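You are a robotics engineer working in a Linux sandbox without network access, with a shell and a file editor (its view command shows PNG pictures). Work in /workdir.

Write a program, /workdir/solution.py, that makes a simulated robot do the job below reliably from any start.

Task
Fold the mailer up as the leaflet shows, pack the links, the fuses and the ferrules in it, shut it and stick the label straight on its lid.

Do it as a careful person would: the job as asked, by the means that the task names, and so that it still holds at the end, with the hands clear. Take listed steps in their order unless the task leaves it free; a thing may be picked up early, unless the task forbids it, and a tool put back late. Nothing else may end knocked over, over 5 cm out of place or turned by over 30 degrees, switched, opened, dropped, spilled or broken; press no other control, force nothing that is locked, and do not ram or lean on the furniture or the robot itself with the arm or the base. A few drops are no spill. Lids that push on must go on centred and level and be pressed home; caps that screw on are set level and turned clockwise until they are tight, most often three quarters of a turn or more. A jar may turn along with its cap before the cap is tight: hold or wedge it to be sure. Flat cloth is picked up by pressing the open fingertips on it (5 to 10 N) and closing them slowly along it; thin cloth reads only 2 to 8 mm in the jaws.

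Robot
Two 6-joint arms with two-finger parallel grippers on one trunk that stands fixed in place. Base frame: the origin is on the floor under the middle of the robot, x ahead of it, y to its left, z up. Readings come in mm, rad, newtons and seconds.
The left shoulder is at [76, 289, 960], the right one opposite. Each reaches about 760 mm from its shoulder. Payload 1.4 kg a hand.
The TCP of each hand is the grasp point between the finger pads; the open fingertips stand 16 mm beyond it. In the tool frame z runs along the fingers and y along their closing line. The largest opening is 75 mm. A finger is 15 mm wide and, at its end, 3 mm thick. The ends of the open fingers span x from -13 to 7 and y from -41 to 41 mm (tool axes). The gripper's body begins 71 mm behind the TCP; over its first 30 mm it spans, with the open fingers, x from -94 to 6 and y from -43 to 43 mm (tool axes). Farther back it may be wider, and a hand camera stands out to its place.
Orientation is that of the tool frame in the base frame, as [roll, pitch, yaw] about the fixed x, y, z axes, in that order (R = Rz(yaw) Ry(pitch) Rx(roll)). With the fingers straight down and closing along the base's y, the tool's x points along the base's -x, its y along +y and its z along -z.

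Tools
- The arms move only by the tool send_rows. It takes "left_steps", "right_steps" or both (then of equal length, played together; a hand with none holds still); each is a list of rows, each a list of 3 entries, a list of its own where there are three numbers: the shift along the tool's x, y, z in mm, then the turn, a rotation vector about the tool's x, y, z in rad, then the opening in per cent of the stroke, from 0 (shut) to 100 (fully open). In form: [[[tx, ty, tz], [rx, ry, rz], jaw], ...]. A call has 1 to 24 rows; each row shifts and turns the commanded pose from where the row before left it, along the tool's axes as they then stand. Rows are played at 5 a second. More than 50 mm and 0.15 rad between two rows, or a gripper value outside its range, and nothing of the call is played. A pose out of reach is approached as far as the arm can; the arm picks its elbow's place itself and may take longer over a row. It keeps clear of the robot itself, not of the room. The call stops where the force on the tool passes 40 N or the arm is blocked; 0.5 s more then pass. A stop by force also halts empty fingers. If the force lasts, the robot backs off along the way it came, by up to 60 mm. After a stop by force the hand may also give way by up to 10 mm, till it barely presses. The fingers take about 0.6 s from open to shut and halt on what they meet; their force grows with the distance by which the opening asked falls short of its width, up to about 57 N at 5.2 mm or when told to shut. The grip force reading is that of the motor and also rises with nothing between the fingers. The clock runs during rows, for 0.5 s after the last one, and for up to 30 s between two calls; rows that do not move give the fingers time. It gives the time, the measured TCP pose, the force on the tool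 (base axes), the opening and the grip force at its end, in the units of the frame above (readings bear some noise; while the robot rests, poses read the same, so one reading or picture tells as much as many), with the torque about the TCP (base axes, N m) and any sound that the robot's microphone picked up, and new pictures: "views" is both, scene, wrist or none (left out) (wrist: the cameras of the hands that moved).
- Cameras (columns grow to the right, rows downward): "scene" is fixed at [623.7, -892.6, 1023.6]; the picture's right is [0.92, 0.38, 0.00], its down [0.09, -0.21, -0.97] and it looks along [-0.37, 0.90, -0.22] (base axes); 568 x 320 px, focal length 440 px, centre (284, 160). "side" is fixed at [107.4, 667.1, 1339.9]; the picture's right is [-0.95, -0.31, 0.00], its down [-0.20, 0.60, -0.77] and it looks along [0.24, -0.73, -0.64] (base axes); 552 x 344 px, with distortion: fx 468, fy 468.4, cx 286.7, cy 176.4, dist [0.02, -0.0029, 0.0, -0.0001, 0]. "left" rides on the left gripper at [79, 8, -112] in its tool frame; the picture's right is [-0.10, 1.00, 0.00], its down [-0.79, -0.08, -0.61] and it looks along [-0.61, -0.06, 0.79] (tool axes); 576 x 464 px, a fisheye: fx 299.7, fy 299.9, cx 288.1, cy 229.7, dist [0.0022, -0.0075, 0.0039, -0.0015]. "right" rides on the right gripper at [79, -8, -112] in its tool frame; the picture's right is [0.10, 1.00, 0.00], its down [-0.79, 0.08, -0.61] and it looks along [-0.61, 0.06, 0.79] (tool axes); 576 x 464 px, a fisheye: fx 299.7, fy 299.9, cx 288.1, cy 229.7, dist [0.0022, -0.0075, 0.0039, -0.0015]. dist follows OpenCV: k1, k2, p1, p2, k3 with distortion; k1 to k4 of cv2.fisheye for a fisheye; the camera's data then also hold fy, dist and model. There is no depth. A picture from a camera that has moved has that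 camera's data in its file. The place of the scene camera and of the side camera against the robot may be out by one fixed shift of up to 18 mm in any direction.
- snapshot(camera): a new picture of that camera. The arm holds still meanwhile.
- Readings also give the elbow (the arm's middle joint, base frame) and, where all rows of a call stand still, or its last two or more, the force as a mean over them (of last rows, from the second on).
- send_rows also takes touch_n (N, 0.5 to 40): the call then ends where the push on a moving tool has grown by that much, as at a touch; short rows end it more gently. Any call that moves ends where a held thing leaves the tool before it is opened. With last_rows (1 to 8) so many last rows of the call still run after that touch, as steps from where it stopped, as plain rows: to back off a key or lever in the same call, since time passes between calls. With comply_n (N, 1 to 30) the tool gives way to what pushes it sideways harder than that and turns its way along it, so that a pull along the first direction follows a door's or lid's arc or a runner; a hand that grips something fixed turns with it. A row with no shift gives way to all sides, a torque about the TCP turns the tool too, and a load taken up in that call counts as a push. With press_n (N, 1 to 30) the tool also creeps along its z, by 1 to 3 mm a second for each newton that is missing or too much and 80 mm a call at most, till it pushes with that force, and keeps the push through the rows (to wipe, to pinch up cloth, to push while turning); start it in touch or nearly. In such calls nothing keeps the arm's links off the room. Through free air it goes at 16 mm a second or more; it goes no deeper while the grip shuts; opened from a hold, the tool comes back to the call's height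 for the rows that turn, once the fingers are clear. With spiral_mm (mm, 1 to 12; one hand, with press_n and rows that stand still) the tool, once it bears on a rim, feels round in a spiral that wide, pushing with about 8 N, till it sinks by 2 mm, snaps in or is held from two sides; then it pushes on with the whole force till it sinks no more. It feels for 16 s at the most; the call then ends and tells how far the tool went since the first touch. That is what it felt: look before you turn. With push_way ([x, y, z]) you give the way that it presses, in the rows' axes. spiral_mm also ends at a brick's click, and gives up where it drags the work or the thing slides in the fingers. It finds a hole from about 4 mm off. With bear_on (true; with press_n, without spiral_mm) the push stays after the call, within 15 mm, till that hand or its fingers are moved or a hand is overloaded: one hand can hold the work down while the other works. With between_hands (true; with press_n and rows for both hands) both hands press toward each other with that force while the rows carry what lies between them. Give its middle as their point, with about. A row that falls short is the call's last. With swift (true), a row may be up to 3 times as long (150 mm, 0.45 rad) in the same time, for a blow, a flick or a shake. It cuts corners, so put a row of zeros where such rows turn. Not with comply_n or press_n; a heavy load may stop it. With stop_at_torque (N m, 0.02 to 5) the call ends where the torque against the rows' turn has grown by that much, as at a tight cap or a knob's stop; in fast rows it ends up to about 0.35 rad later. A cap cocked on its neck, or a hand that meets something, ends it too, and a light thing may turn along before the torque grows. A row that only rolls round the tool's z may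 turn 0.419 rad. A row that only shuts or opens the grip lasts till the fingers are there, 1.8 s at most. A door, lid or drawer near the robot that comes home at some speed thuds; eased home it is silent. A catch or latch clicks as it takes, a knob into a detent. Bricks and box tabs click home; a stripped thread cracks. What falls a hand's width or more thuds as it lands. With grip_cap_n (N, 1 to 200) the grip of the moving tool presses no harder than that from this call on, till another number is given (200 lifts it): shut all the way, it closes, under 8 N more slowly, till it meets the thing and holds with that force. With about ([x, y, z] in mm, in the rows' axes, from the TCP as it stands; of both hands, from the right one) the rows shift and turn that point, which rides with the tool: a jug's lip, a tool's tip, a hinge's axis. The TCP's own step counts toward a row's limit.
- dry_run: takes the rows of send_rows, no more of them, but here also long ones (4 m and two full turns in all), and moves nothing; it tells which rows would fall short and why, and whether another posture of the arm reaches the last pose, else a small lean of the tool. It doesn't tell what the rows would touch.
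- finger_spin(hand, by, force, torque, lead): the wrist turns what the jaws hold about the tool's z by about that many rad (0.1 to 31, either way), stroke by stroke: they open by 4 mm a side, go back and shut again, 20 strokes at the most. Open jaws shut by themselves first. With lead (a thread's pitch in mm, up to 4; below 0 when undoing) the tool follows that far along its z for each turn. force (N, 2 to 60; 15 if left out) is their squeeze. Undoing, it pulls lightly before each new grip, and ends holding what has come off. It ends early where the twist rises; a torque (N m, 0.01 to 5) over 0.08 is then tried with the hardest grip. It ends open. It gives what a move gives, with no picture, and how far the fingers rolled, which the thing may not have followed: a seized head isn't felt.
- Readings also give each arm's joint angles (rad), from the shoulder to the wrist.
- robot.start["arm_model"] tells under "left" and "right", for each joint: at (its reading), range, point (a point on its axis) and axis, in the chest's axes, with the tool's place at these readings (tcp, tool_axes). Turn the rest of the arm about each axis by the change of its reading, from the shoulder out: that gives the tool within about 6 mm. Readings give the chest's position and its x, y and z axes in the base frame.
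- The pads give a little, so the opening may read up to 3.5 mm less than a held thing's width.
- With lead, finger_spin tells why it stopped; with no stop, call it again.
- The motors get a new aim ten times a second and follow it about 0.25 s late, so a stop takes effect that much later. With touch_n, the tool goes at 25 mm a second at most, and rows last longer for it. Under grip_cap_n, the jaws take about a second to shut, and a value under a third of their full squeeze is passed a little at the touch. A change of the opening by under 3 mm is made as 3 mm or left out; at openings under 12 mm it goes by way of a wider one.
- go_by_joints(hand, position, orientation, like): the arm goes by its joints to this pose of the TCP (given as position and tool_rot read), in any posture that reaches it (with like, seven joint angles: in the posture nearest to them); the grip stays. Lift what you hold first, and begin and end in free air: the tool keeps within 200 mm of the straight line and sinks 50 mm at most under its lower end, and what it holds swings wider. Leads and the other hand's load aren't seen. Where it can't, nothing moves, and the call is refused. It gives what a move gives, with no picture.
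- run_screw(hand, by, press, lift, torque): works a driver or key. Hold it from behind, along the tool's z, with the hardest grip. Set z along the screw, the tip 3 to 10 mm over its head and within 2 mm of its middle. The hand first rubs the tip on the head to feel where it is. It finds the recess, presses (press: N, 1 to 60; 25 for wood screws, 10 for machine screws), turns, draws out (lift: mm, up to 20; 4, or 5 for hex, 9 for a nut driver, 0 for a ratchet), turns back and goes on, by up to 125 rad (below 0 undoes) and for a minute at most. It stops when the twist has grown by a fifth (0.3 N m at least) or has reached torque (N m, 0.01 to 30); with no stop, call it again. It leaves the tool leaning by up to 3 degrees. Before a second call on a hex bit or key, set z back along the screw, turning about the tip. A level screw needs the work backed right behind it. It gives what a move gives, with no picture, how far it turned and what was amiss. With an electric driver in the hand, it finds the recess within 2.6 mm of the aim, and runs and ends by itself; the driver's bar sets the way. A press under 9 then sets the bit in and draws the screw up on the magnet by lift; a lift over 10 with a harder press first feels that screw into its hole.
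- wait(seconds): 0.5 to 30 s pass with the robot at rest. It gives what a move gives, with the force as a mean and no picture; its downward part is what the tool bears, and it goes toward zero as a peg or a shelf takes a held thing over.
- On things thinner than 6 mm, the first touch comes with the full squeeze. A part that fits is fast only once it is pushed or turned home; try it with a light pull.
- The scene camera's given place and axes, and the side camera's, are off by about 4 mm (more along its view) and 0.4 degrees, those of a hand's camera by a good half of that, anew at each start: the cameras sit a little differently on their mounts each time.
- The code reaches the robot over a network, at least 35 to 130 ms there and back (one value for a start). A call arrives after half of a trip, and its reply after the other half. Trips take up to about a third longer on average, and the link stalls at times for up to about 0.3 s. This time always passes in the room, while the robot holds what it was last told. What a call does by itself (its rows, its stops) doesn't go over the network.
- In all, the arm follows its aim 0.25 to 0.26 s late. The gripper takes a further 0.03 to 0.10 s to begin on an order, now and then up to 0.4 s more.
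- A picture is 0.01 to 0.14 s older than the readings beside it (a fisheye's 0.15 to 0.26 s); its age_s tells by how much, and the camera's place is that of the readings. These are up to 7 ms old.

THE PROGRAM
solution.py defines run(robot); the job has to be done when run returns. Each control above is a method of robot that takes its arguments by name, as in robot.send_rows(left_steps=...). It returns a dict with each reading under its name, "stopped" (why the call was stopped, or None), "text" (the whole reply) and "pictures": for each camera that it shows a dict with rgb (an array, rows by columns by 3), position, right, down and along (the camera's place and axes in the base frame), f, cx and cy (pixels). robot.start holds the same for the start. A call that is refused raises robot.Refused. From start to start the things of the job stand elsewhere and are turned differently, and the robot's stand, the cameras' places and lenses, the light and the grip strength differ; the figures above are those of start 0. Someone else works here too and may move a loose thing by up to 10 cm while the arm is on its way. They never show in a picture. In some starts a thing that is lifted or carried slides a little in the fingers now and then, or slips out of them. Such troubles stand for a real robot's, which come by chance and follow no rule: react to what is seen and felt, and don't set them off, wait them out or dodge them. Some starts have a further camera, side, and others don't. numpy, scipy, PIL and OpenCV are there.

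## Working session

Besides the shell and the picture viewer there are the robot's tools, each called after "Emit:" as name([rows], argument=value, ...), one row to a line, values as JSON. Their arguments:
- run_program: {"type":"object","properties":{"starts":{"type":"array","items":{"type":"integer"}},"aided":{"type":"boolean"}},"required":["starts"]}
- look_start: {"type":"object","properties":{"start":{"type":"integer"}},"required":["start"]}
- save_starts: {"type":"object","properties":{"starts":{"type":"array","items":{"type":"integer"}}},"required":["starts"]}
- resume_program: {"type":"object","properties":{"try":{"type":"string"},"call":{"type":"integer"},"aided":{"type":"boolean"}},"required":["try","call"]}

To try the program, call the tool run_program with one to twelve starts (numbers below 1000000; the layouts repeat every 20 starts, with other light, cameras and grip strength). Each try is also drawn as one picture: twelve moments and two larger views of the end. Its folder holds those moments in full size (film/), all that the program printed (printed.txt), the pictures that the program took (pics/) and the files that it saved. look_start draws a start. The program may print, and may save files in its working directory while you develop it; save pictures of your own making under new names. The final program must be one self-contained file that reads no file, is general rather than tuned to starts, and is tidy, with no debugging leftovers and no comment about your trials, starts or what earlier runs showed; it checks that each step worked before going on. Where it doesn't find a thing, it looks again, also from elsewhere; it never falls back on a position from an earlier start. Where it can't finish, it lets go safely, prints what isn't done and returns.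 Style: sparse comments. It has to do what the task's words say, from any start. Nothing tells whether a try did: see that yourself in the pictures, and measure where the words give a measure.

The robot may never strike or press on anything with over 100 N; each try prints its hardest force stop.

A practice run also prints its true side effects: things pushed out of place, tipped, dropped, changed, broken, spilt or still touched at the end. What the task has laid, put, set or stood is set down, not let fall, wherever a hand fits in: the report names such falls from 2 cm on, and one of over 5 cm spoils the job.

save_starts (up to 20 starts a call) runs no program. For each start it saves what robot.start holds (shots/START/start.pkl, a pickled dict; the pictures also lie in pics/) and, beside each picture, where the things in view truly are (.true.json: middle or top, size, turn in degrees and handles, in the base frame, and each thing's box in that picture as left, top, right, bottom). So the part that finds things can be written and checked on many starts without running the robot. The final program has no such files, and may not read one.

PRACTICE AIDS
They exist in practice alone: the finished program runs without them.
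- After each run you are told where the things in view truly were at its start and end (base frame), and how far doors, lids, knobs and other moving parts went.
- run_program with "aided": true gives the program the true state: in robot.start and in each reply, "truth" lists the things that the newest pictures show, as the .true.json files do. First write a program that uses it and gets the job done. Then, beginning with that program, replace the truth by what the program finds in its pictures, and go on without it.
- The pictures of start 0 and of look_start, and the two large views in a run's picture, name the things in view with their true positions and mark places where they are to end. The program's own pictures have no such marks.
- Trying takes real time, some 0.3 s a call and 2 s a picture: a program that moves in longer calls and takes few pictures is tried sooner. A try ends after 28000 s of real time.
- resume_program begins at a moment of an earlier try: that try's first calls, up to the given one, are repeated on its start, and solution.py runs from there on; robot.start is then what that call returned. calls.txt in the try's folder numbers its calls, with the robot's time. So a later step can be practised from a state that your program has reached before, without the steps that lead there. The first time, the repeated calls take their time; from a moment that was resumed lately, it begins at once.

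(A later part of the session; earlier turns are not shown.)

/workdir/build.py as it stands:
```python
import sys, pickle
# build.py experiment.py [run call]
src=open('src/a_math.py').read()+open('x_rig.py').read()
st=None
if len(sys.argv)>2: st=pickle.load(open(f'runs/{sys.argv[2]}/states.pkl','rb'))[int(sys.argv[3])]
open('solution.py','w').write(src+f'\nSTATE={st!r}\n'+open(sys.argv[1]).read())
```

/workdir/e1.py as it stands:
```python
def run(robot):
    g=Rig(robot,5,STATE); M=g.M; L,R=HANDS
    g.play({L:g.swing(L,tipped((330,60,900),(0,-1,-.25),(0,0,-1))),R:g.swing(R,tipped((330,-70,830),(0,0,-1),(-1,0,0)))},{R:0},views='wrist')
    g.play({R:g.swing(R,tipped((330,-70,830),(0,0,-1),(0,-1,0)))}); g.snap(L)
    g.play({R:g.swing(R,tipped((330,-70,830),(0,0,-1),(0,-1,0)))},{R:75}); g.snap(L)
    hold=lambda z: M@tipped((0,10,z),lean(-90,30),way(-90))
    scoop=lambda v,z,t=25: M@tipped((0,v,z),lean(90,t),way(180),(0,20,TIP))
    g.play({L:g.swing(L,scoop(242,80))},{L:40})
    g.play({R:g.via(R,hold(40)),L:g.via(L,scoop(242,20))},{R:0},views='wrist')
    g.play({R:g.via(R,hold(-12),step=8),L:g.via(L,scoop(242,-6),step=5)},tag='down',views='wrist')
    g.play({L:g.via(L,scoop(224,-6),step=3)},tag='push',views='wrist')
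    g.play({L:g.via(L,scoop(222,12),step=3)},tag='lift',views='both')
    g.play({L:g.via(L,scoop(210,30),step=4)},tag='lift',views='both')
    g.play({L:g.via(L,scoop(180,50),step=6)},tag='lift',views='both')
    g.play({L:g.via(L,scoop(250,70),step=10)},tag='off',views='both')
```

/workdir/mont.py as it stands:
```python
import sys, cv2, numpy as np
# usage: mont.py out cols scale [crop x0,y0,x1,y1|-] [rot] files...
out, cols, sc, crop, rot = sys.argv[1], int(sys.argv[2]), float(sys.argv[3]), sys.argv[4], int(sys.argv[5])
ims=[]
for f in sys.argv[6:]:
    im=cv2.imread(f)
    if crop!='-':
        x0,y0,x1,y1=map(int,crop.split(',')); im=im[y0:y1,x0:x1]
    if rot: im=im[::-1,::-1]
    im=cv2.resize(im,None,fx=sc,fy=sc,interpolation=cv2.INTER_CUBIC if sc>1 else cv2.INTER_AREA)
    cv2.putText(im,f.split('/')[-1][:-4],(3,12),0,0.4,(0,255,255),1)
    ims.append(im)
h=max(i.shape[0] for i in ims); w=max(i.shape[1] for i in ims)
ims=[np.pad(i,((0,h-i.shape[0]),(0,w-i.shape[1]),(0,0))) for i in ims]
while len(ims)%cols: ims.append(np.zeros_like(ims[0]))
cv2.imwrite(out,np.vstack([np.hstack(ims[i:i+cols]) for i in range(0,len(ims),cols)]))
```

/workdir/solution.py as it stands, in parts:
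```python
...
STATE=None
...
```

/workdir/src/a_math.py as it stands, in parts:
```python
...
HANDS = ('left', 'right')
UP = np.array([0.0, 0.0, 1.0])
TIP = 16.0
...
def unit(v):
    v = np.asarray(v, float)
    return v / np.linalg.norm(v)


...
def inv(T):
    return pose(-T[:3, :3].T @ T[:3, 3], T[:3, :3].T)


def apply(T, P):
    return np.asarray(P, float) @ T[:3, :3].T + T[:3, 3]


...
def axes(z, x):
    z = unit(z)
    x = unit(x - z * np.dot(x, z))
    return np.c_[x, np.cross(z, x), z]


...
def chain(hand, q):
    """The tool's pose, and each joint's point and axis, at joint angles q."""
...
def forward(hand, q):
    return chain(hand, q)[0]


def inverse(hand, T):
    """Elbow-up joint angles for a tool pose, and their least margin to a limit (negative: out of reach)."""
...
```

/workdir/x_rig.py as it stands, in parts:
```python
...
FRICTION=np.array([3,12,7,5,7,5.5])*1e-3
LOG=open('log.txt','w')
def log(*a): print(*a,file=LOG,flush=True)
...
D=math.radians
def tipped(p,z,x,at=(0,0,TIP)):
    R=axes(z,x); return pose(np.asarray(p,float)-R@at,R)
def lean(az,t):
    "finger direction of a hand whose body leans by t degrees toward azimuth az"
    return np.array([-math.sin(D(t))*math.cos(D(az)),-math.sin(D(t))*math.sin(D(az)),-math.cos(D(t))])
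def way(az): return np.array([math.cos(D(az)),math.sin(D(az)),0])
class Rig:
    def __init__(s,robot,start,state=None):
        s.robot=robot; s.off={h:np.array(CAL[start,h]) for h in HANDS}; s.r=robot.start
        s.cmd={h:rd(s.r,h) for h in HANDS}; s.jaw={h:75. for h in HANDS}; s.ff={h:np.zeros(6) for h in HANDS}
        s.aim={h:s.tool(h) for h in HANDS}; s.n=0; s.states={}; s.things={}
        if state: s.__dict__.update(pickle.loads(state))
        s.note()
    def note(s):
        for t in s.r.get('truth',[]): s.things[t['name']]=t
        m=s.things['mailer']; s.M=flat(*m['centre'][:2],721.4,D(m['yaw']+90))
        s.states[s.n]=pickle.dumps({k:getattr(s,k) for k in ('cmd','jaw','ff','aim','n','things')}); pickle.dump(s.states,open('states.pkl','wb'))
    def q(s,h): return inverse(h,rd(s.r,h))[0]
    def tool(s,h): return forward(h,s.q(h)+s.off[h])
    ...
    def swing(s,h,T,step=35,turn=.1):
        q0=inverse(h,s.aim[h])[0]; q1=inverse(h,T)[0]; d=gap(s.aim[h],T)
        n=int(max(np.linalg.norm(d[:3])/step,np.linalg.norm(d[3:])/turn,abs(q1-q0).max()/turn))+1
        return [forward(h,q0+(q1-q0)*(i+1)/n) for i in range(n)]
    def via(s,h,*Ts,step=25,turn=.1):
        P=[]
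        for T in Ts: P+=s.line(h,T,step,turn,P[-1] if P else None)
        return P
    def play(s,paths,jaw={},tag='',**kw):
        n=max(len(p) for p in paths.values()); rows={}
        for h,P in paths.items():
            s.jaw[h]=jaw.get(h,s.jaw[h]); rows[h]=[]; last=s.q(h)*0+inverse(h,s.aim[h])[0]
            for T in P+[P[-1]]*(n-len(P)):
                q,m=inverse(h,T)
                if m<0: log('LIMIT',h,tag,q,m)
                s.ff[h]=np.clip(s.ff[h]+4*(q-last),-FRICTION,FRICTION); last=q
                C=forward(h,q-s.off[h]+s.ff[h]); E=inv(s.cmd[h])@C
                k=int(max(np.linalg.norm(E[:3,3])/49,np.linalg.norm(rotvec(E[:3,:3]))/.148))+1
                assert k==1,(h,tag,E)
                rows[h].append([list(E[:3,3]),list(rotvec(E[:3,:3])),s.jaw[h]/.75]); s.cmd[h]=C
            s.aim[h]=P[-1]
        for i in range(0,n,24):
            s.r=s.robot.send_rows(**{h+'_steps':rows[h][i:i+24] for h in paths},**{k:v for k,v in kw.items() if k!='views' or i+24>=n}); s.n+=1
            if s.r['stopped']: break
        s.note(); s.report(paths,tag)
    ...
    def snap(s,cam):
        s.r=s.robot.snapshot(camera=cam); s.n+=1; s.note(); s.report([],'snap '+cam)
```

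Emit:
run_program(starts=[5], aided=true)

```text
start 5: the program crashed; ended at 9 s after 3 calls; force stops 0; side effects: none; picture: runs/004_start5/film.png
truly, at the start (base frame, mm): mailer middle [351.0, 0.0, 721.0], turned -80.0 degrees; links middle [543.0, -144.0, 737.0], turned -4.0 degrees; mailer inside top [355.0, 1.0, 723.0], turned -80.0 degrees; fuses middle [537.0, -222.0, 737.0], turned -4.0 degrees; ferrules middle [531.0, -300.0, 737.0], turned -4.0 degrees; label middle [442.0, 405.0, 795.0], turned -91.0 degrees; mailer left front ear middle [249.0, 86.0, 721.0], turned to -0.0 degrees (shut 90.0, open 0.0); mailer left outer wall middle [330.0, 117.0, 721.0], turned to -0.0 degrees (shut 90.0, open 0.0); mailer front wall middle [266.0, -15.0, 721.0], turned to 0.0 degrees (shut 90.0, open 0.0); mailer left wall top middle [323.0, 156.0, 721.0], turned to -0.0 degrees (shut 90.0, open 0.0); mailer left inner wall middle [317.0, 193.0, 721.0], turned to -0.0 degrees (shut 90.0, open 0.0); mailer left back ear middle [417.0, 117.0, 721.0], turned to 0.0 degrees (shut 90.0, open 0.0); mailer back wall middle [437.0, 16.0, 721.0], turned to -0.0 degrees (shut 90.0, open 0.0); mailer right front ear middle [285.0, -116.0, 721.0], turned to -0.0 degrees (shut 90.0, open 0.0); mailer right outer wall middle [372.0, -117.0, 721.0], turned to -0.0 degrees (shut 90.0, open 0.0); mailer left lid wing middle [503.0, 127.0, 721.0], turned to 0.0 degrees (shut 90.0, open 0.0)
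truly, at the end (base frame, mm): mailer middle [351.0, 0.0, 721.0], turned -80.0 degrees; links middle [543.0, -144.0, 737.0], turned -4.0 degrees; mailer inside top [355.0, 1.0, 723.0], turned -80.0 degrees; fuses middle [537.0, -222.0, 737.0], turned -4.0 degrees; ferrules middle [531.0, -300.0, 737.0], turned -4.0 degrees; label middle [442.0, 405.0, 795.0], turned -91.0 degrees; mailer right front ear middle [285.0, -116.0, 721.0], turned to -0.0 degrees (shut 90.0, open 0.0); mailer right outer wall middle [372.0, -117.0, 721.0], turned to -0.0 degrees (shut 90.0, open 0.0); mailer front wall middle [266.0, -15.0, 721.0], turned to 0.0 degrees (shut 90.0, open 0.0); mailer right wall top middle [379.0, -155.0, 721.0], turned to -0.0 degrees (shut 90.0, open 0.0); mailer right back ear middle [454.0, -85.0, 721.0], turned to 0.0 degrees (shut 90.0, open 0.0); mailer back wall middle [437.0, 16.0, 721.0], turned to -0.0 degrees (shut 90.0, open 0.0); mailer left outer wall middle [330.0, 117.0, 721.0], turned to -0.0 degrees (shut 90.0, open 0.0); mailer right inner wall middle [386.0, -192.0, 721.0], turned to -0.0 degrees (shut 90.0, open 0.0); mailer left front ear middle [249.0, 86.0, 721.0], turned to -0.0 degrees (shut 90.0, open 0.0); mailer left wall top middle [323.0, 156.0, 721.0], turned to -0.0 degrees (shut 90.0, open 0.0)
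truly, parts that move: mailer left front ear turns from 90 (shut) to 0 (open) degrees: -0 at the start, -0 to -0 on the way, -0 at the end; mailer left outer wall turns from 90 (shut) to 0 (open) degrees: -0 at the start, -0 to -0 on the way, -0 at the end; mailer front wall turns from 90 (shut) to 0 (open) degrees: 0 at the start, 0 to 0 on the way, 0 at the end; mailer left wall top turns from 90 (shut) to 0 (open) degrees: -0 at the start, -0 to -0 on the way, -0 at the end; mailer left inner wall turns from 90 (shut) to 0 (open) degrees: -0 at the start, -0 to -0 on the way, -0 at the end; mailer left back ear turns from 90 (shut) to 0 (open) degrees: 0 at the start, 0 to 0 on the way, 0 at the end; mailer back wall turns from 90 (shut) to 0 (open) degrees: -0 at the start, -0 to -0 on the way, -0 at the end; mailer right front ear turns from 90 (shut) to 0 (open) degrees: -0 at the start, -0 to -0 on the way, -0 at the end
Traceback (most recent call last):
  File "solution.py", line 200, in run
    g.play({R:g.swing(R,tipped((330,-70,830),(0,0,-1),(0,-1,0)))},{R:75}); g.snap(L)
    ~~~~~~^^^^^^^^^^^^^^^^^^^^^^^^^^^^^^^^^^^^^^^^^^^^^^^^^^^^^^^^^^^^^^^
  File "solution.py", line 171, in play
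    s.jaw[h]=jaw.get(h,s.jaw[h]); rows[h]=[]; last=s.q(h)*0+inverse(h,s.aim[h])[0]
                                                   ~~~^^^
  File "solution.py", line 155, in q
    def q(s,h): return inverse(h,rd(s.r,h))[0]
                                 ~~^^^^^^^
  File "solution.py", line 136, in rd
    def rd(r,h): return pose(r[h+'_position'],Rotation.from_euler('xyz',r[h+'_tool_rot']).as_matrix())
                             ~^^^^^^^^^^^^^^^
KeyError: 'right_position'
```

```bash
cd /workdir; R=$(ls -dt runs/*|head -1); echo $R; cat $R/log.txt; ls $R/pics/*.png | xargs -n1 basename | tr '\n' ' '
```

```text
runs/004_start5
1  l tip [ -9.3  62.7 179.2] err [ 0.9 -0.1  0.6] F [ 3.6 -2.1 -1.6] w 75.0 r tip [-34.6 -62.6 108.4] err [-1.7  2.5 -0.2] F [-2.2 -1.2  0.2] w 0.0 
       [351.0, 0.0, 721.0] -80.0 0 {}
2  r tip [-34.3 -64.3 107.5] err [-1.4  0.9 -1.1] F [ 2.   2.2 -1.1] w 0.0 
       [351.0, 0.0, 721.0] -80.0 0 {}
3 snap left  taken
       [351.0, 0.0, 721.0] -80.0 0 {}
000_left.png 000_right.png 000_scene.png 000_side.png 001_left.png 001_right.png 004_left.png 
```

```bash
cd /workdir; sed -i 's/s.r=s.robot.snapshot(camera=cam);/s.r={**s.r,**s.robot.snapshot(camera=cam)};/' x_rig.py; python3 build.py e1.py
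```

```text
(no output)
```

Emit:
run_program(starts=[5], aided=true)

```text
start 5: the program ran to its end; ended at 28 s after 13 calls; force stops 0; side effects: mb box is still touched; picture: runs/005_start5/film.png
truly, at the start (base frame, mm): mailer middle [351.0, 0.0, 721.0], turned -80.0 degrees; links middle [543.0, -144.0, 737.0], turned -4.0 degrees; mailer inside top [355.0, 1.0, 723.0], turned -80.0 degrees; fuses middle [537.0, -222.0, 737.0], turned -4.0 degrees; ferrules middle [531.0, -300.0, 737.0], turned -4.0 degrees; label middle [442.0, 405.0, 795.0], turned -91.0 degrees; mailer left front ear middle [249.0, 86.0, 721.0], turned to -0.0 degrees (shut 90.0, open 0.0); mailer left outer wall middle [330.0, 117.0, 721.0], turned to -0.0 degrees (shut 90.0, open 0.0); mailer front wall middle [266.0, -15.0, 721.0], turned to 0.0 degrees (shut 90.0, open 0.0); mailer left wall top middle [323.0, 156.0, 721.0], turned to -0.0 degrees (shut 90.0, open 0.0); mailer left inner wall middle [317.0, 193.0, 721.0], turned to -0.0 degrees (shut 90.0, open 0.0); mailer left back ear middle [417.0, 117.0, 721.0], turned to 0.0 degrees (shut 90.0, open 0.0); mailer back wall middle [437.0, 16.0, 721.0], turned to -0.0 degrees (shut 90.0, open 0.0); mailer right front ear middle [285.0, -116.0, 721.0], turned to -0.0 degrees (shut 90.0, open 0.0); mailer right outer wall middle [372.0, -117.0, 721.0], turned to -0.0 degrees (shut 90.0, open 0.0); mailer left lid wing middle [503.0, 127.0, 721.0], turned to 0.0 degrees (shut 90.0, open 0.0)
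truly, at the end (base frame, mm): mailer middle [351.0, 0.0, 721.0], turned -80.0 degrees; links middle [543.0, -144.0, 737.0], turned -4.0 degrees; mailer inside top [355.0, 1.0, 723.0], turned -80.0 degrees; fuses middle [537.0, -222.0, 737.0], turned -4.0 degrees; ferrules middle [531.0, -300.0, 737.0], turned -4.0 degrees; label middle [442.0, 405.0, 795.0], turned -91.0 degrees; mailer back wall middle [437.0, 16.0, 721.0], turned to 0.0 degrees (shut 90.0, open 0.0); mailer front wall middle [266.0, -15.0, 721.0], turned to 0.0 degrees (shut 90.0, open 0.0); mailer left inner wall middle [317.0, 193.0, 723.0], turned to 0.5 degrees (shut 90.0, open 0.0); mailer left wall top middle [323.0, 156.0, 722.0], turned to 0.6 degrees (shut 90.0, open 0.0); mailer left outer wall middle [330.0, 118.0, 722.0], turned to 0.5 degrees (shut 90.0, open 0.0); mailer right outer wall middle [373.0, -117.0, 721.0], turned to 0.0 degrees (shut 90.0, open 0.0); mailer left back ear middle [417.0, 117.0, 721.0], turned to 0.0 degrees (shut 90.0, open 0.0); mailer left front ear middle [249.0, 86.0, 721.0], turned to 0.0 degrees (shut 90.0, open 0.0); mailer right back ear middle [454.0, -85.0, 721.0], turned to 0.0 degrees (shut 90.0, open 0.0); mailer right front ear middle [285.0, -116.0, 721.0], turned to 0.0 degrees (shut 90.0, open 0.0)
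truly, parts that move: mailer left front ear turns from 90 (shut) to 0 (open) degrees: -0 at the start, -0 to -0 on the way, 0 at the end; mailer left outer wall turns from 90 (shut) to 0 (open) degrees: -0 at the start, -0 to 0.5 on the way, 0.5 at the end; mailer front wall turns from 90 (shut) to 0 (open) degrees: 0 at the start, 0 to 0 on the way, 0 at the end; mailer left wall top turns from 90 (shut) to 0 (open) degrees: -0 at the start, -0 to 0.6 on the way, 0.6 at the end; mailer left inner wall turns from 90 (shut) to 0 (open) degrees: -0 at the start, -0 to 0.5 on the way, 0.5 at the end; mailer left back ear turns from 90 (shut) to 0 (open) degrees: 0 at the start, 0 to 0 on the way, 0 at the end; mailer back wall turns from 90 (shut) to 0 (open) degrees: -0 at the start, -0 to -0 on the way, 0 at the end; mailer right front ear turns from 90 (shut) to 0 (open) degrees: -0 at the start, -0 to -0 on the way, 0 at the end
```

```bash
cd /workdir; R=$(ls -dt runs/*|head -1); echo $R; tail -n +11 $R/log.txt; ls $R/pics/*.png | xargs -n1 basename | tr '\n' ' '
```

```text
runs/005_start5
6  l tip [ -0.4 224.3  87.6] err [-0.4  0.5 -0.9] F [-1.3 -1.   1.6] w 40.0 
       [351.0, 0.0, 721.0] -80.0 0 {}
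7  r tip [-1.   8.7 39.8] err [-1.  -1.2 -0.2] F [-2.  -0.6  1.7] w 0.0 l tip [ -1.1 225.7  27.6] err [-1.   1.7 -0.8] F [-0.1 -0.6  1.3] w 40.0 
       [351.0, 0.0, 721.0] -80.0 0 {}
8 down r tip [-1.7  9.8  3.4] err [-1.5 -0.4 15.3] F [-2.2 -3.  10.3] w 0.0 l tip [ -1.  225.5   4.8] err [-0.9  1.6  2.4] F [-1.6  0.2  5.8] w 39.8 
       [351.0, 0.0, 721.0] -80.0 0 {}
9 push l tip [ -0.9 221.4   3.7] err [-0.7 14.7  1.6] F [-2.2  8.6 12.1] w 40.2 
       [351.0, 0.0, 721.0] -80.0 0 {}
10 lift l tip [  2.8 207.4  19.5] err [ 2.7  3.2 -0.8] F [ 0.2  0.7 -1.6] w 40.0 
       [351.0, 0.0, 721.0] -80.0 0 {}
11 lift l tip [  2.7 193.5  37.5] err [ 2.6  1.5 -0.9] F [ 1.5  1.  -2.8] w 40.0 
       [351.0, 0.0, 721.0] -80.0 0 {}
12 lift l tip [  1.  162.5  57.8] err [ 0.9  0.5 -0.6] F [ 0.4 -0.1 -1.9] w 40.0 
       [351.0, 0.0, 721.0] -80.0 0 {}
13 off l tip [  1.4 232.1  79.3] err [1.4 0.2 0.8] F [ 2.8 -0.3 -1.5] w 40.0 
       [351.0, 0.0, 721.0] -80.0 0 {}
000_left.png 000_right.png 000_scene.png 000_side.png 001_left.png 001_right.png 004_left.png 006_left.png 009_left.png 009_right.png 010_left.png 010_right.png 011_left.png 013_left.png 013_scene.png 014_left.png 014_scene.png 015_left.png 015_scene.png 016_left.png 016_scene.png 
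```

```bash
cd /workdir; P=runs/005_start5/pics; python3 mont.py v/a.png 3 1.2 60,0,516,300 1 $P/001_left.png $P/004_left.png $P/006_left.png $P/010_left.png $P/011_left.png $P/010_right.png
```

```text
(no output)
```

View /workdir/v/a.png

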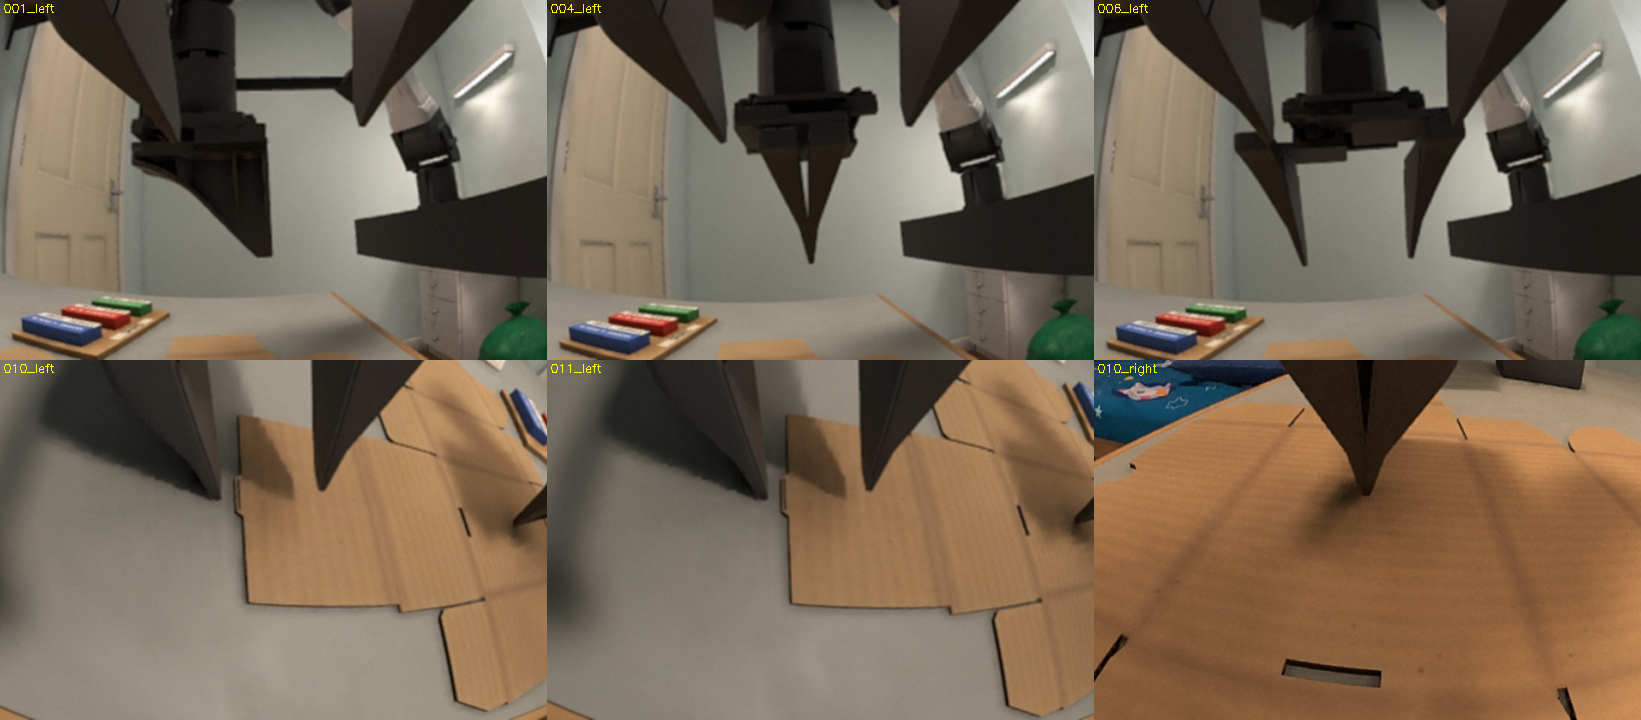

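```bash
cd /workdir
cat > e1.py <<'EOF'
def run(robot):
    g=Rig(robot,5,STATE); M=g.M; L,R=HANDS
    g.play({L:g.via(L,g.aim[L])},{L:40})
    for u,t in ((-25,30),(25,15),(-25,45)):
        scoop=lambda v,z: M@tipped((u,v,z),lean(90,t),way(180),(0,-20,TIP) if 0 else (0,20,TIP))
        g.play({L:g.via(L,scoop(236,40),scoop(236,10))})
        g.play({L:g.via(L,scoop(236,-3),step=3)},tag='down')
        z0=apply(inv(M)@g.tool(L),(0,20,TIP))[2]; log('touch',z0)
        g.play({L:g.via(L,scoop(220,z0-1),step=2)},tag='push',views='wrist'); log('pad',apply(inv(M)@g.tool(L),(0,20,TIP)))
        g.play({L:g.via(L,scoop(220,z0+3),scoop(220,15),step=2)},tag='lift',views='wrist'); log('pad',apply(inv(M)@g.tool(L),(0,20,TIP)))
        g.play({L:g.via(L,scoop(210,30),step=4)},tag='lift',views='wrist')
        if g.things['mailer left outer wall']['now']>5: break
    g.play({L:g.via(L,scoop(180,50),step=6)},tag='lift',views='both')
    g.play({L:g.via(L,scoop(250,70),step=10)},tag='off',views='both')
EOF
python3 build.py e1.py 005_start5 13
```

```text
(no output)
```

Emit:
resume_program(try="005_start5", call=13, aided=true)

```text
start 5: the program ran to its end; ended at 43 s after 8 calls; force stops 0; side effects: mb box is still touched; picture: runs/006_start5/film.png
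truly, at the start (base frame, mm): mailer middle [351.0, 0.0, 721.0], turned -80.0 degrees; links middle [543.0, -144.0, 737.0], turned -4.0 degrees; mailer inside top [355.0, 1.0, 723.0], turned -80.0 degrees; fuses middle [537.0, -222.0, 737.0], turned -4.0 degrees; ferrules middle [531.0, -300.0, 737.0], turned -4.0 degrees; label middle [442.0, 405.0, 795.0], turned -91.0 degrees; mailer left front ear middle [249.0, 86.0, 721.0], turned to -0.0 degrees (shut 90.0, open 0.0); mailer left outer wall middle [330.0, 117.0, 721.0], turned to -0.0 degrees (shut 90.0, open 0.0); mailer front wall middle [266.0, -15.0, 721.0], turned to 0.0 degrees (shut 90.0, open 0.0); mailer left wall top middle [323.0, 156.0, 721.0], turned to -0.0 degrees (shut 90.0, open 0.0); mailer left inner wall middle [317.0, 193.0, 721.0], turned to -0.0 degrees (shut 90.0, open 0.0); mailer left back ear middle [417.0, 117.0, 721.0], turned to 0.0 degrees (shut 90.0, open 0.0); mailer back wall middle [437.0, 16.0, 721.0], turned to -0.0 degrees (shut 90.0, open 0.0); mailer right front ear middle [285.0, -116.0, 721.0], turned to -0.0 degrees (shut 90.0, open 0.0); mailer right outer wall middle [372.0, -117.0, 721.0], turned to -0.0 degrees (shut 90.0, open 0.0); mailer left lid wing middle [503.0, 127.0, 721.0], turned to 0.0 degrees (shut 90.0, open 0.0)
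truly, at the end (base frame, mm): mailer middle [351.0, 0.0, 721.0], turned -80.0 degrees; links middle [543.0, -144.0, 737.0], turned -4.0 degrees; mailer inside top [355.0, 1.0, 723.0], turned -80.0 degrees; fuses middle [537.0, -222.0, 737.0], turned -4.0 degrees; ferrules middle [531.0, -300.0, 737.0], turned -4.0 degrees; label middle [442.0, 405.0, 795.0], turned -91.0 degrees; mailer back wall middle [437.0, 16.0, 721.0], turned to -0.0 degrees (shut 90.0, open 0.0); mailer front wall middle [266.0, -15.0, 722.0], turned to 0.0 degrees (shut 90.0, open 0.0); mailer left inner wall middle [317.0, 191.0, 733.0], turned to 8.0 degrees (shut 90.0, open 0.0); mailer left outer wall middle [330.0, 118.0, 722.0], turned to 0.1 degrees (shut 90.0, open 0.0); mailer right outer wall middle [373.0, -117.0, 722.0], turned to 0.0 degrees (shut 90.0, open 0.0); mailer left wall top middle [323.0, 156.0, 722.0], turned to 9.2 degrees (shut 90.0, open 0.0); mailer left back ear middle [417.0, 117.0, 722.0], turned to 0.0 degrees (shut 90.0, open 0.0); mailer left front ear middle [249.0, 86.0, 722.0], turned to 0.0 degrees (shut 90.0, open 0.0); mailer right back ear middle [454.0, -85.0, 722.0], turned to 0.0 degrees (shut 90.0, open 0.0); mailer right front ear middle [286.0, -116.0, 722.0], turned to 0.0 degrees (shut 90.0, open 0.0)
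truly, parts that move: mailer left front ear turns from 90 (shut) to 0 (open) degrees: -0 at the start, -0 to -0 on the way, 0 at the end; mailer left outer wall turns from 90 (shut) to 0 (open) degrees: -0 at the start, -0 to 7.2 on the way, 0.1 at the end; mailer front wall turns from 90 (shut) to 0 (open) degrees: 0 at the start, 0 to 0 on the way, 0 at the end; mailer left wall top turns from 90 (shut) to 0 (open) degrees: -0 at the start, -0 to 28.2 on the way, 9.2 at the end; mailer left inner wall turns from 90 (shut) to 0 (open) degrees: -0 at the start, -0 to 26.2 on the way, 8 at the end; mailer left back ear turns from 90 (shut) to 0 (open) degrees: 0 at the start, 0 to 0 on the way, 0 at the end; mailer back wall turns from 90 (shut) to 0 (open) degrees: -0 at the start, -0 to -0 on the way, -0 at the end; mailer right front ear turns from 90 (shut) to 0 (open) degrees: -0 at the start, -0 to -0 on the way, 0 at the end
```

```bash
cd /workdir; R=$(ls -dt runs/*|head -1); echo $R; cat $R/log.txt; ls $R/pics/*.png | xargs -n1 basename | tr '\n' ' '; cat $R/calls.txt | tail -3
```

```text
runs/006_start5
14  l tip [  1.1 232.1  79.4] err [1.1 0.3 1. ] F [ 1.3 -0.9 -1. ] w 40.0 
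       [351.0, 0.0, 721.0] -80.0 0 {}
15  l tip [-26.8 218.8  18.4] err [-1.7  0.1 -1.5] F [-0.3  0.4  2.1] w 40.0 
       [351.0, 0.0, 721.0] -80.0 0 {}
16 down l tip [-28.  217.8   7.1] err [-2.7  0.1  0.1] F [-0.4  0.6  4.9] w 40.0 
       [351.0, 1.0, 721.0] -80.0 0 {}
touch -2.84352159682609
17 push l tip [-27.2 214.7   6.2] err [-1.9 12.5  0.4] F [-0.2 10.  11.9] w 40.0 
       [351.0, 1.0, 721.0] -80.0 0 {}
pad [-27.7 233.4  -3.1]
18 lift l tip [-26.6 212.8  20.4] err [-1.6  9.4 -4.2] F [-0.6  2.5 -1.6] w 40.2 
       [351.0, 0.0, 721.0] -80.0 0 {'Linner': 2, 'Lwall top': 2, 'Louter': 4}
pad [-26.8 230.6  11.3]
19 lift l tip [-26.2 205.3  34.9] err [-1.2 11.8 -4.7] F [ 0.   2.9 -1.2] w 40.2 
       [351.0, 0.0, 721.0] -80.0 0 {'Linner': 6, 'Lwall top': 7, 'Louter': 7}
20 lift l tip [-25.5 177.4  57.1] err [-0.6 13.8 -2.4] F [-1.1  4.3  1.3] w 40.2 
       [351.0, 0.0, 721.0] -80.0 0 {'Linner': 26, 'Lwall top': 28}
21 off l tip [-24.  233.4  81. ] err [1.  0.8 1. ] F [ 0.6 -1.1 -2.1] w 40.0 
       [351.0, 0.0, 721.0] -80.0 0 {'Linner': 8, 'Lwall top': 9}
018_left.png 018_scene.png 022_left.png 024_left.png 025_left.png 026_left.png 026_scene.png 027_left.png 027_scene.png 19 38.4 s send_rows
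20 40.4 s send_rows
21 42.6 s send_rows
```

```bash
cd /workdir; python3 - <<'EOF'
import pickle
exec(open('src/a_math.py').read())
np.set_printoptions(precision=2,suppress=True,linewidth=170)
for s in (5,16,3):
  M,log=pickle.load(open(f'runs/003_start{s}/log.pkl','rb'))
  for h in HANDS:
    L=[l for l in log if l['h']==h]; E=[];TA=[]
    for l in L:
        q=inverse(h,l['T'])[0]; T,P,A=chain(h,q)
        TA.append([np.cross(A[j],(T[:3,3]-P[j])/1000)@l['F']+A[j]@l['M'] for j in range(6)]); E.append(q-l['qc'])
    E=np.array(E);TA=np.array(TA)
    # successive small moves: the command drift cancels
    i=np.array([k for k in range(1,len(L)) if L[k]['pic'] is None and abs(L[k]['qc']-L[k]['q0']).max()<.1])
    dE=E[i]-E[i-1]; dT=TA[i]-TA[i-1]
    print(s,h,'kp',(dE*dT).sum(0)/(dE*dE).sum(0),'corr',np.array([np.corrcoef(dE[:,j],dT[:,j])[0,1] for j in range(6)]),'|tau|',np.median(abs(TA),0))
EOF
```

```text
5 left kp [ 47.38 -12.03  73.41  -3.42 -32.43  13.84] corr [ 0.35 -0.24  0.64 -0.05 -0.5   0.54] |tau| [0.21 0.29 0.92 0.77 0.08 0.05]
5 right kp [  38.07  -31.29  131.66 -132.54   10.6    -2.6 ] corr [ 0.22 -0.48  0.78 -0.68  0.19  0.04] |tau| [0.3  0.45 1.3  0.88 0.1  0.1 ]
16 left kp [18.46  1.99 97.95 10.09 -2.02  6.04] corr [ 0.11  0.06  0.74  0.06 -0.03  0.12] |tau| [0.31 0.25 1.02 0.72 0.1  0.09]
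16 right kp [ 45.12 -71.12 118.86 -32.74  -8.04   1.1 ] corr [ 0.42 -0.75  0.8  -0.16 -0.01 -0.02] |tau| [0.28 0.4  0.86 0.55 0.09 0.08]
3 left kp [  53.71  -35.58   95.41 -121.8   -44.5    17.11] corr [ 0.67 -0.59  0.68 -0.61 -0.41  0.66] |tau| [0.16 0.24 0.94 0.68 0.09 0.08]
3 right kp [ 36.22 -33.85 132.08 -99.98 -36.36  18.92] corr [ 0.28 -0.81  0.93 -0.54 -0.45  0.37] |tau| [0.25 0.28 0.95 0.64 0.09 0.07]
```

```bash
cd /workdir; cat > e1.py <<'EOF'
def run(robot):
    g=Rig(robot,5,STATE); M=g.M; L,R=HANDS
    scoop=lambda v,z,t=30: M@tipped((0,v,z),lean(90,t),way(180))
    g.play({L:g.via(L,scoop(250,60),scoop(250,8))},{L:0})
    g.play({L:g.via(L,scoop(228,8),scoop(190,25),step=6)},views='wrist')
    g.play({L:g.via(L,scoop(160,30),step=6)},views='wrist')
    g.play({L:g.via(L,scoop(140,35),step=6)},views='wrist')
    g.play({L:g.via(L,scoop(220,35),step=10)},tag='off',views='wrist')
    for v in (110,90,75):
        g.play({L:g.via(L,scoop(v,45),step=10)},views='both')
        g.play({L:g.via(L,scoop(220,35),step=15)},tag='off',views='wrist')
    robot.wait(seconds=20); g.n+=1; g.snap(L)
    rng=np.random.default_rng(0); A=g.aim[R].copy(); data=[]
    for i in range(16):
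        T=A.copy(); T[:3,3]+=rng.uniform(-1,1,3)*(8,8,8)-(0,0,8)
        g.play({R:[T]}); data.append((g.q(R),inverse(R,g.cmd[R])[0],g.r['right_force'],g.r['right_moment']))
    pickle.dump(data,open('stiff.pkl','wb'))
EOF
python3 build.py e1.py 006_start5 21
```

```text
(no output)
```

Emit:
resume_program(try="006_start5", call=21, aided=true)

```text
start 5: the program ran to its end; ended at 102 s after 29 calls; force stops 0; side effects: mb box is still touched; picture: runs/007_start5/film.png
truly, at the start (base frame, mm): mailer middle [351.0, 0.0, 721.0], turned -80.0 degrees; links middle [543.0, -144.0, 737.0], turned -4.0 degrees; mailer inside top [355.0, 1.0, 723.0], turned -80.0 degrees; fuses middle [537.0, -222.0, 737.0], turned -4.0 degrees; ferrules middle [531.0, -300.0, 737.0], turned -4.0 degrees; label middle [442.0, 405.0, 795.0], turned -91.0 degrees; mailer left front ear middle [249.0, 86.0, 721.0], turned to -0.0 degrees (shut 90.0, open 0.0); mailer left outer wall middle [330.0, 117.0, 721.0], turned to -0.0 degrees (shut 90.0, open 0.0); mailer front wall middle [266.0, -15.0, 721.0], turned to 0.0 degrees (shut 90.0, open 0.0); mailer left wall top middle [323.0, 156.0, 721.0], turned to -0.0 degrees (shut 90.0, open 0.0); mailer left inner wall middle [317.0, 193.0, 721.0], turned to -0.0 degrees (shut 90.0, open 0.0); mailer left back ear middle [417.0, 117.0, 721.0], turned to 0.0 degrees (shut 90.0, open 0.0); mailer back wall middle [437.0, 16.0, 721.0], turned to -0.0 degrees (shut 90.0, open 0.0); mailer right front ear middle [285.0, -116.0, 721.0], turned to -0.0 degrees (shut 90.0, open 0.0); mailer right outer wall middle [372.0, -117.0, 721.0], turned to -0.0 degrees (shut 90.0, open 0.0); mailer left lid wing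 middle [503.0, 127.0, 721.0], turned to 0.0 degrees (shut 90.0, open 0.0)
truly, at the end (base frame, mm): mailer middle [371.0, -24.0, 721.0], turned -76.0 degrees; links middle [561.0, -157.0, 737.0], turned -10.0 degrees; mailer inside top [374.0, -23.0, 723.0], turned -76.0 degrees; fuses middle [548.0, -234.0, 737.0], turned -10.0 degrees; ferrules middle [535.0, -311.0, 737.0], turned -10.0 degrees; label middle [442.0, 405.0, 795.0], turned -91.0 degrees; mailer left inner wall middle [323.0, 164.0, 734.0], turned to 8.9 degrees (shut 90.0, open 0.0); mailer left outer wall middle [341.0, 91.0, 722.0], turned to 0.0 degrees (shut 90.0, open 0.0); mailer back wall middle [455.0, -3.0, 722.0], turned to 0.0 degrees (shut 90.0, open 0.0); mailer front wall middle [287.0, -45.0, 722.0], turned to 0.0 degrees (shut 90.0, open 0.0); mailer left wall top middle [332.0, 129.0, 722.0], turned to 10.3 degrees (shut 90.0, open 0.0); mailer left back ear middle [428.0, 96.0, 722.0], turned to 0.0 degrees (shut 90.0, open 0.0); mailer left front ear middle [262.0, 55.0, 722.0], turned to 0.0 degrees (shut 90.0, open 0.0); mailer right outer wall middle [400.0, -139.0, 721.0], turned to -0.0 degrees (shut 90.0, open 0.0); mailer right back ear middle [479.0, -103.0, 722.0], turned to 0.7 degrees (shut 90.0, open 0.0); mailer right front ear middle [313.0, -145.0, 722.0], turned to 0.0 degrees (shut 90.0, open 0.0)
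truly, parts that move: mailer left front ear turns from 90 (shut) to 0 (open) degrees: -0 at the start, -0 to -0 on the way, 0 at the end; mailer left outer wall turns from 90 (shut) to 0 (open) degrees: -0 at the start, -0 to 7.2 on the way, 0 at the end; mailer front wall turns from 90 (shut) to 0 (open) degrees: 0 at the start, 0 to 0 on the way, 0 at the end; mailer left wall top turns from 90 (shut) to 0 (open) degrees: -0 at the start, -0 to 28.2 on the way, 10.3 at the end; mailer left inner wall turns from 90 (shut) to 0 (open) degrees: -0 at the start, -0 to 26.2 on the way, 8.9 at the end; mailer left back ear turns from 90 (shut) to 0 (open) degrees: 0 at the start, 0 to 0 on the way, 0 at the end; mailer back wall turns from 90 (shut) to 0 (open) degrees: -0 at the start, -0 to -0 on the way, 0 at the end; mailer right front ear turns from 90 (shut) to 0 (open) degrees: -0 at the start, -0 to -0 on the way, 0 at the end
```

```bash
cd /workdir; R=$(ls -dt runs/*|head -1); echo $R; head -24 $R/log.txt; ls $R/pics/*.png | xargs -n1 basename | tr '\n' ' '; python3 - <<EOF
import pickle
exec(open('src/a_math.py').read())
np.set_printoptions(precision=2,suppress=True,linewidth=170)
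d=pickle.load(open('$R/stiff.pkl','rb')); E=[];TA=[]
for q,qc,F,M in d:
    T,P,A=chain('right',q); TA.append([np.cross(A[j],(T[:3,3]-P[j])/1000)@F+A[j]@M for j in range(6)]); E.append(q-qc)
E=np.array(E);TA=np.array(TA)
for j in range(6): print(j,np.polyfit(E[:,j],TA[:,j],1),np.corrcoef(E[:,j],TA[:,j])[0,1].round(2),E[:,j].std()*1000)
EOF
```

```text
runs/007_start5
22  l tip [ -1.  249.4   7.8] err [-0.9  0.4 -0.2] F [-1.9  0.9  3.1] w 0.0 
       [351.0, 1.0, 721.0] -80.0 0 {'Linner': 8, 'Lwall top': 9}
23  l tip [  0.1 227.6  16. ] err [-0.1 26.1 -8.1] F [-0.9  9.5  2. ] w 0.0 
       [356.0, -9.0, 721.0] -79.0 0 {'Linner': 12, 'Lwall top': 11}
24  l tip [  0.6 225.9  17.2] err [ -1.9  36.7 -11.7] F [-3.5 13.6  2.8] w 0.0 
       [363.0, -25.0, 721.0] -77.0 0 {'Linner': 13, 'Lwall top': 11, 'Rback ear': 1}
25  l tip [  1.7 224.3  20.7] err [ -3.1  40.8 -13.1] F [-2.7 12.3  3.3] w 0.0 
       [369.0, -38.0, 721.0] -75.0 0 {'Linner': 14, 'Lwall top': 12, 'Rback ear': 1}
26 off l tip [ 11.6 261.4  34.6] err [ 0.   0.8 -0.4] F [ 1.5  0.  -1.3] w 0.0 
       [369.0, -38.0, 721.0] -75.0 0 {'Linner': 9, 'Lwall top': 10, 'Rback ear': 1}
27  l tip [  2.7 150.5  44. ] err [ 1.   0.4 -1. ] F [-1.6  1.1  1.6] w 0.0 
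       [369.0, -37.0, 721.0] -75.0 0 {'Linner': 9, 'Lwall top': 10, 'Rback ear': 1}
28 off l tip [ 10.  261.4  34. ] err [-1.3  1.8 -1. ] F [-0.7 -1.1  0.9] w 0.0 
       [369.0, -37.0, 721.0] -75.0 0 {'Linner': 9, 'Lwall top': 10, 'Rback ear': 1}
29  l tip [  1.3 131.3  44.5] err [ 1.3  1.2 -0.5] F [-1.5  1.6  1.4] w 0.0 
       [369.0, -37.0, 721.0] -75.0 0 {'Lwall top': 10, 'Linner': 9, 'Rback ear': 1}
30 off l tip [ 11.9 260.   35.3] err [0.5 0.4 0.2] F [ 0.9 -0.5  0.8] w 0.0 
       [369.0, -37.0, 721.0] -75.0 0 {'Linner': 9, 'Lwall top': 10, 'Rback ear': 1}
31  l tip [ -0.6 115.4  43.5] err [ 0.7  0.3 -1.5] F [-2.6  3.   2. ] w 0.0 
       [369.0, -37.0, 721.0] -75.0 0 {'Lwall top': 10, 'Linner': 9, 'Rback ear': 1}
32 off l tip [  9.1 260.9  34.5] err [-2.1  1.2 -0.5] F [-0.3 -2.1  0.1] w 0.0 
       [369.0, -37.0, 721.0] -75.0 0 {'Linner': 9, 'Lwall top': 10, 'Rback ear': 1}
34 snap left  taken
       [369.0, -36.0, 721.0] -75.0 0 {'Linner': 9, 'Lwall top': 10, 'Rback ear': 1}
030_left.png 030_scene.png 032_left.png 033_left.png 035_left.png 036_left.png 037_left.png 037_scene.png 038_left.png 039_left.png 039_scene.png 040_left.png 041_left.png 041_scene.png 042_left.png 045_left.png 0 [55.75 -0.1 ] 0.73 8.599829424424055
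1 [79.87  0.58] 0.85 21.143676210113114
2 [103.33   0.22] 0.92 10.87374359209437
3 [13.7  -0.05] 0.48 24.06951661720722
4 [ 5.51 -0.16] 0.38 13.258760793607212
5 [11.14  0.01] 0.72 8.275096723758853
```

```bash
cd /workdir
python3 - <<'EOF'
s=open('x_rig.py').read()
s=s.replace("def play(s,paths,jaw={},tag='',**kw):","def play(s,paths,jaw={},tag='',force={},**kw):")
s=s.replace("for T in P+[P[-1]]*(n-len(P)):","F0=s.force[h]; F1=s.force[h]=s.M[:3,:3]@np.array(force.get(h,(0,0,0)),float)\n            for i,T in enumerate(P+[P[-1]]*(n-len(P))):")
s=s.replace("C=forward(h,q-s.off[h]+s.ff[h]);","_,PP,AA=chain(h,q); dq=np.cross(AA,apply(T,(0,0,TIP))-PP)@(F0+(F1-F0)*min(1,(i+1)/min(n,ramp)))/1000/KP\n                C=forward(h,q-s.off[h]+s.ff[h]+dq);")
s=s.replace("force={},**kw","force={},ramp=3,**kw").replace("s.n=0;","s.n=0; s.force={h:np.zeros(3) for h in HANDS};").replace("'aim','n'","'aim','force','n'")
s=s.replace("LOG=open","KP=np.array([80,80,80,10,10,10.])\nLOG=open")
s=s.replace("class Rig:",'''def both(az1,t1,az2,t2):
    "lean by two tilts at once"
    return -unit(UP+way(az1)*math.tan(D(t1))+way(az2)*math.tan(D(t2)))
def low(p,z,x):
    "closed tips: their lowest corner at p"
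    R=axes(z,x); return tipped(p,z,x,(5*np.clip(-R[2,0]*4,-1,1),0,TIP))
class Rig:''')
open('x_rig.py','w').write(s)
EOF
cat > e1.py <<'EOF'
def run(robot):
    g=Rig(robot,5,STATE); M=g.M; L,R=HANDS
    hold=lambda z: M@low((5,-35,z),lean(-90,35),way(-90))
    Z=both(90,30,180,12)
    at=lambda u,z: M@low((u,35,z),Z,np.cross(Z,way(0))*-1)
    log(at(0,0)[:3,:3]*100)
    g.play({R:g.swing(R,hold(60)),L:g.swing(L,at(-130,70))},{L:0,R:0})
    g.play({R:g.via(R,hold(15)),L:g.via(L,at(-130,12))},views='wrist')
    g.play({R:g.via(R,hold(1.4),step=4),L:g.via(L,at(-130,-1.4),step=3)},force={R:(0,0,-12),L:(0,0,-2)},ramp=6,tag='down')
    g.play({L:g.via(L,at(-124,-1.4),step=1)},force={L:(4,0,-1)},ramp=6,tag='push',views='wrist')
    arc=lambda a,r=71,dz=-3: at(-51.5-r*math.cos(D(a))-2,r*math.sin(D(a))+dz)
    g.play({L:[arc(a) for a in np.linspace(2,20,8)]},force={L:(3,0,1)},tag='20',views='wrist')
    g.play({L:[arc(a) for a in np.linspace(24,60,8)]},force={L:(2,0,.5)},tag='60',views='wrist')
    g.play({L:g.via(L,at(-75,55),at(-54,45),step=5)},force={L:(1,0,0)},tag='90',views='both')
    g.play({L:g.via(L,at(-115,45),step=10)},tag='off',views='both')
    g.play({L:g.via(L,at(-35,45),step=10)},force={L:(1,0,0)},tag='110',views='both')
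    g.play({L:g.via(L,at(-115,45),step=10)},tag='off',views='both')
    robot.wait(seconds=20); g.n+=1; g.snap(L)
    g.play({L:g.via(L,at(-22,45),step=10)},force={L:(1,0,0)},tag='125',views='both')
    g.play({L:g.via(L,at(-115,45),step=10)},tag='off',views='both')
    robot.wait(seconds=20); g.n+=1; g.snap(L)
EOF
python3 build.py e1.py
```

```text
(no output)
```

Emit:
run_program(starts=[5], aided=true)

```text
start 5: the program ran to its end; ended at 67 s after 16 calls; force stops 0; side effects: none; picture: runs/008_start5/film.png
truly, at the start (base frame, mm): mailer middle [351.0, 0.0, 721.0], turned -80.0 degrees; links middle [543.0, -144.0, 737.0], turned -4.0 degrees; mailer inside top [355.0, 1.0, 723.0], turned -80.0 degrees; fuses middle [537.0, -222.0, 737.0], turned -4.0 degrees; ferrules middle [531.0, -300.0, 737.0], turned -4.0 degrees; label middle [442.0, 405.0, 795.0], turned -91.0 degrees; mailer left front ear middle [249.0, 86.0, 721.0], turned to -0.0 degrees (shut 90.0, open 0.0); mailer left outer wall middle [330.0, 117.0, 721.0], turned to -0.0 degrees (shut 90.0, open 0.0); mailer front wall middle [266.0, -15.0, 721.0], turned to 0.0 degrees (shut 90.0, open 0.0); mailer left wall top middle [323.0, 156.0, 721.0], turned to -0.0 degrees (shut 90.0, open 0.0); mailer left inner wall middle [317.0, 193.0, 721.0], turned to -0.0 degrees (shut 90.0, open 0.0); mailer left back ear middle [417.0, 117.0, 721.0], turned to 0.0 degrees (shut 90.0, open 0.0); mailer back wall middle [437.0, 16.0, 721.0], turned to -0.0 degrees (shut 90.0, open 0.0); mailer right front ear middle [285.0, -116.0, 721.0], turned to -0.0 degrees (shut 90.0, open 0.0); mailer right outer wall middle [372.0, -117.0, 721.0], turned to -0.0 degrees (shut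 90.0, open 0.0); mailer left lid wing middle [503.0, 127.0, 721.0], turned to 0.0 degrees (shut 90.0, open 0.0)
truly, at the end (base frame, mm): mailer middle [351.0, 0.0, 721.0], turned -80.0 degrees; links middle [543.0, -144.0, 737.0], turned -4.0 degrees; mailer inside top [355.0, 1.0, 723.0], turned -80.0 degrees; fuses middle [537.0, -222.0, 737.0], turned -4.0 degrees; ferrules middle [531.0, -300.0, 737.0], turned -4.0 degrees; label middle [442.0, 405.0, 795.0], turned -91.0 degrees; mailer right inner wall middle [386.0, -192.0, 721.0], turned to -0.0 degrees (shut 90.0, open 0.0); mailer right wall top middle [379.0, -155.0, 721.0], turned to -0.0 degrees (shut 90.0, open 0.0); mailer right outer wall middle [372.0, -117.0, 721.0], turned to -0.0 degrees (shut 90.0, open 0.0); mailer right back ear middle [454.0, -85.0, 721.0], turned to 0.0 degrees (shut 90.0, open 0.0); mailer front wall middle [266.0, -15.0, 721.0], turned to 0.0 degrees (shut 90.0, open 0.0); mailer left front ear middle [249.0, 86.0, 721.0], turned to -0.0 degrees (shut 90.0, open 0.0); mailer right front ear middle [285.0, -116.0, 721.0], turned to -0.0 degrees (shut 90.0, open 0.0); spares board middle [529.0, -222.0, 724.0], turned -94.0 degrees; mailer left outer wall middle [330.0, 117.0, 721.0], turned to -0.0 degrees (shut 90.0, open 0.0); mailer right lid wing middle [538.0, -66.0, 721.0], turned to 0.0 degrees (shut 90.0, open 0.0)
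truly, parts that move: mailer left front ear turns from 90 (shut) to 0 (open) degrees: -0 at the start, -0 to -0 on the way, -0 at the end; mailer left outer wall turns from 90 (shut) to 0 (open) degrees: -0 at the start, -0 to -0 on the way, -0 at the end; mailer front wall turns from 90 (shut) to 0 (open) degrees: 0 at the start, 0 to 0 on the way, 0 at the end; mailer left wall top turns from 90 (shut) to 0 (open) degrees: -0 at the start, -0 to -0 on the way, -0 at the end; mailer left inner wall turns from 90 (shut) to 0 (open) degrees: -0 at the start, -0 to -0 on the way, -0 at the end; mailer left back ear turns from 90 (shut) to 0 (open) degrees: 0 at the start, 0 to 0 on the way, 0 at the end; mailer back wall turns from 90 (shut) to 0 (open) degrees: -0 at the start, -0 to -0 on the way, -0 at the end; mailer right front ear turns from 90 (shut) to 0 (open) degrees: -0 at the start, -0 to -0 on the way, -0 at the end
```

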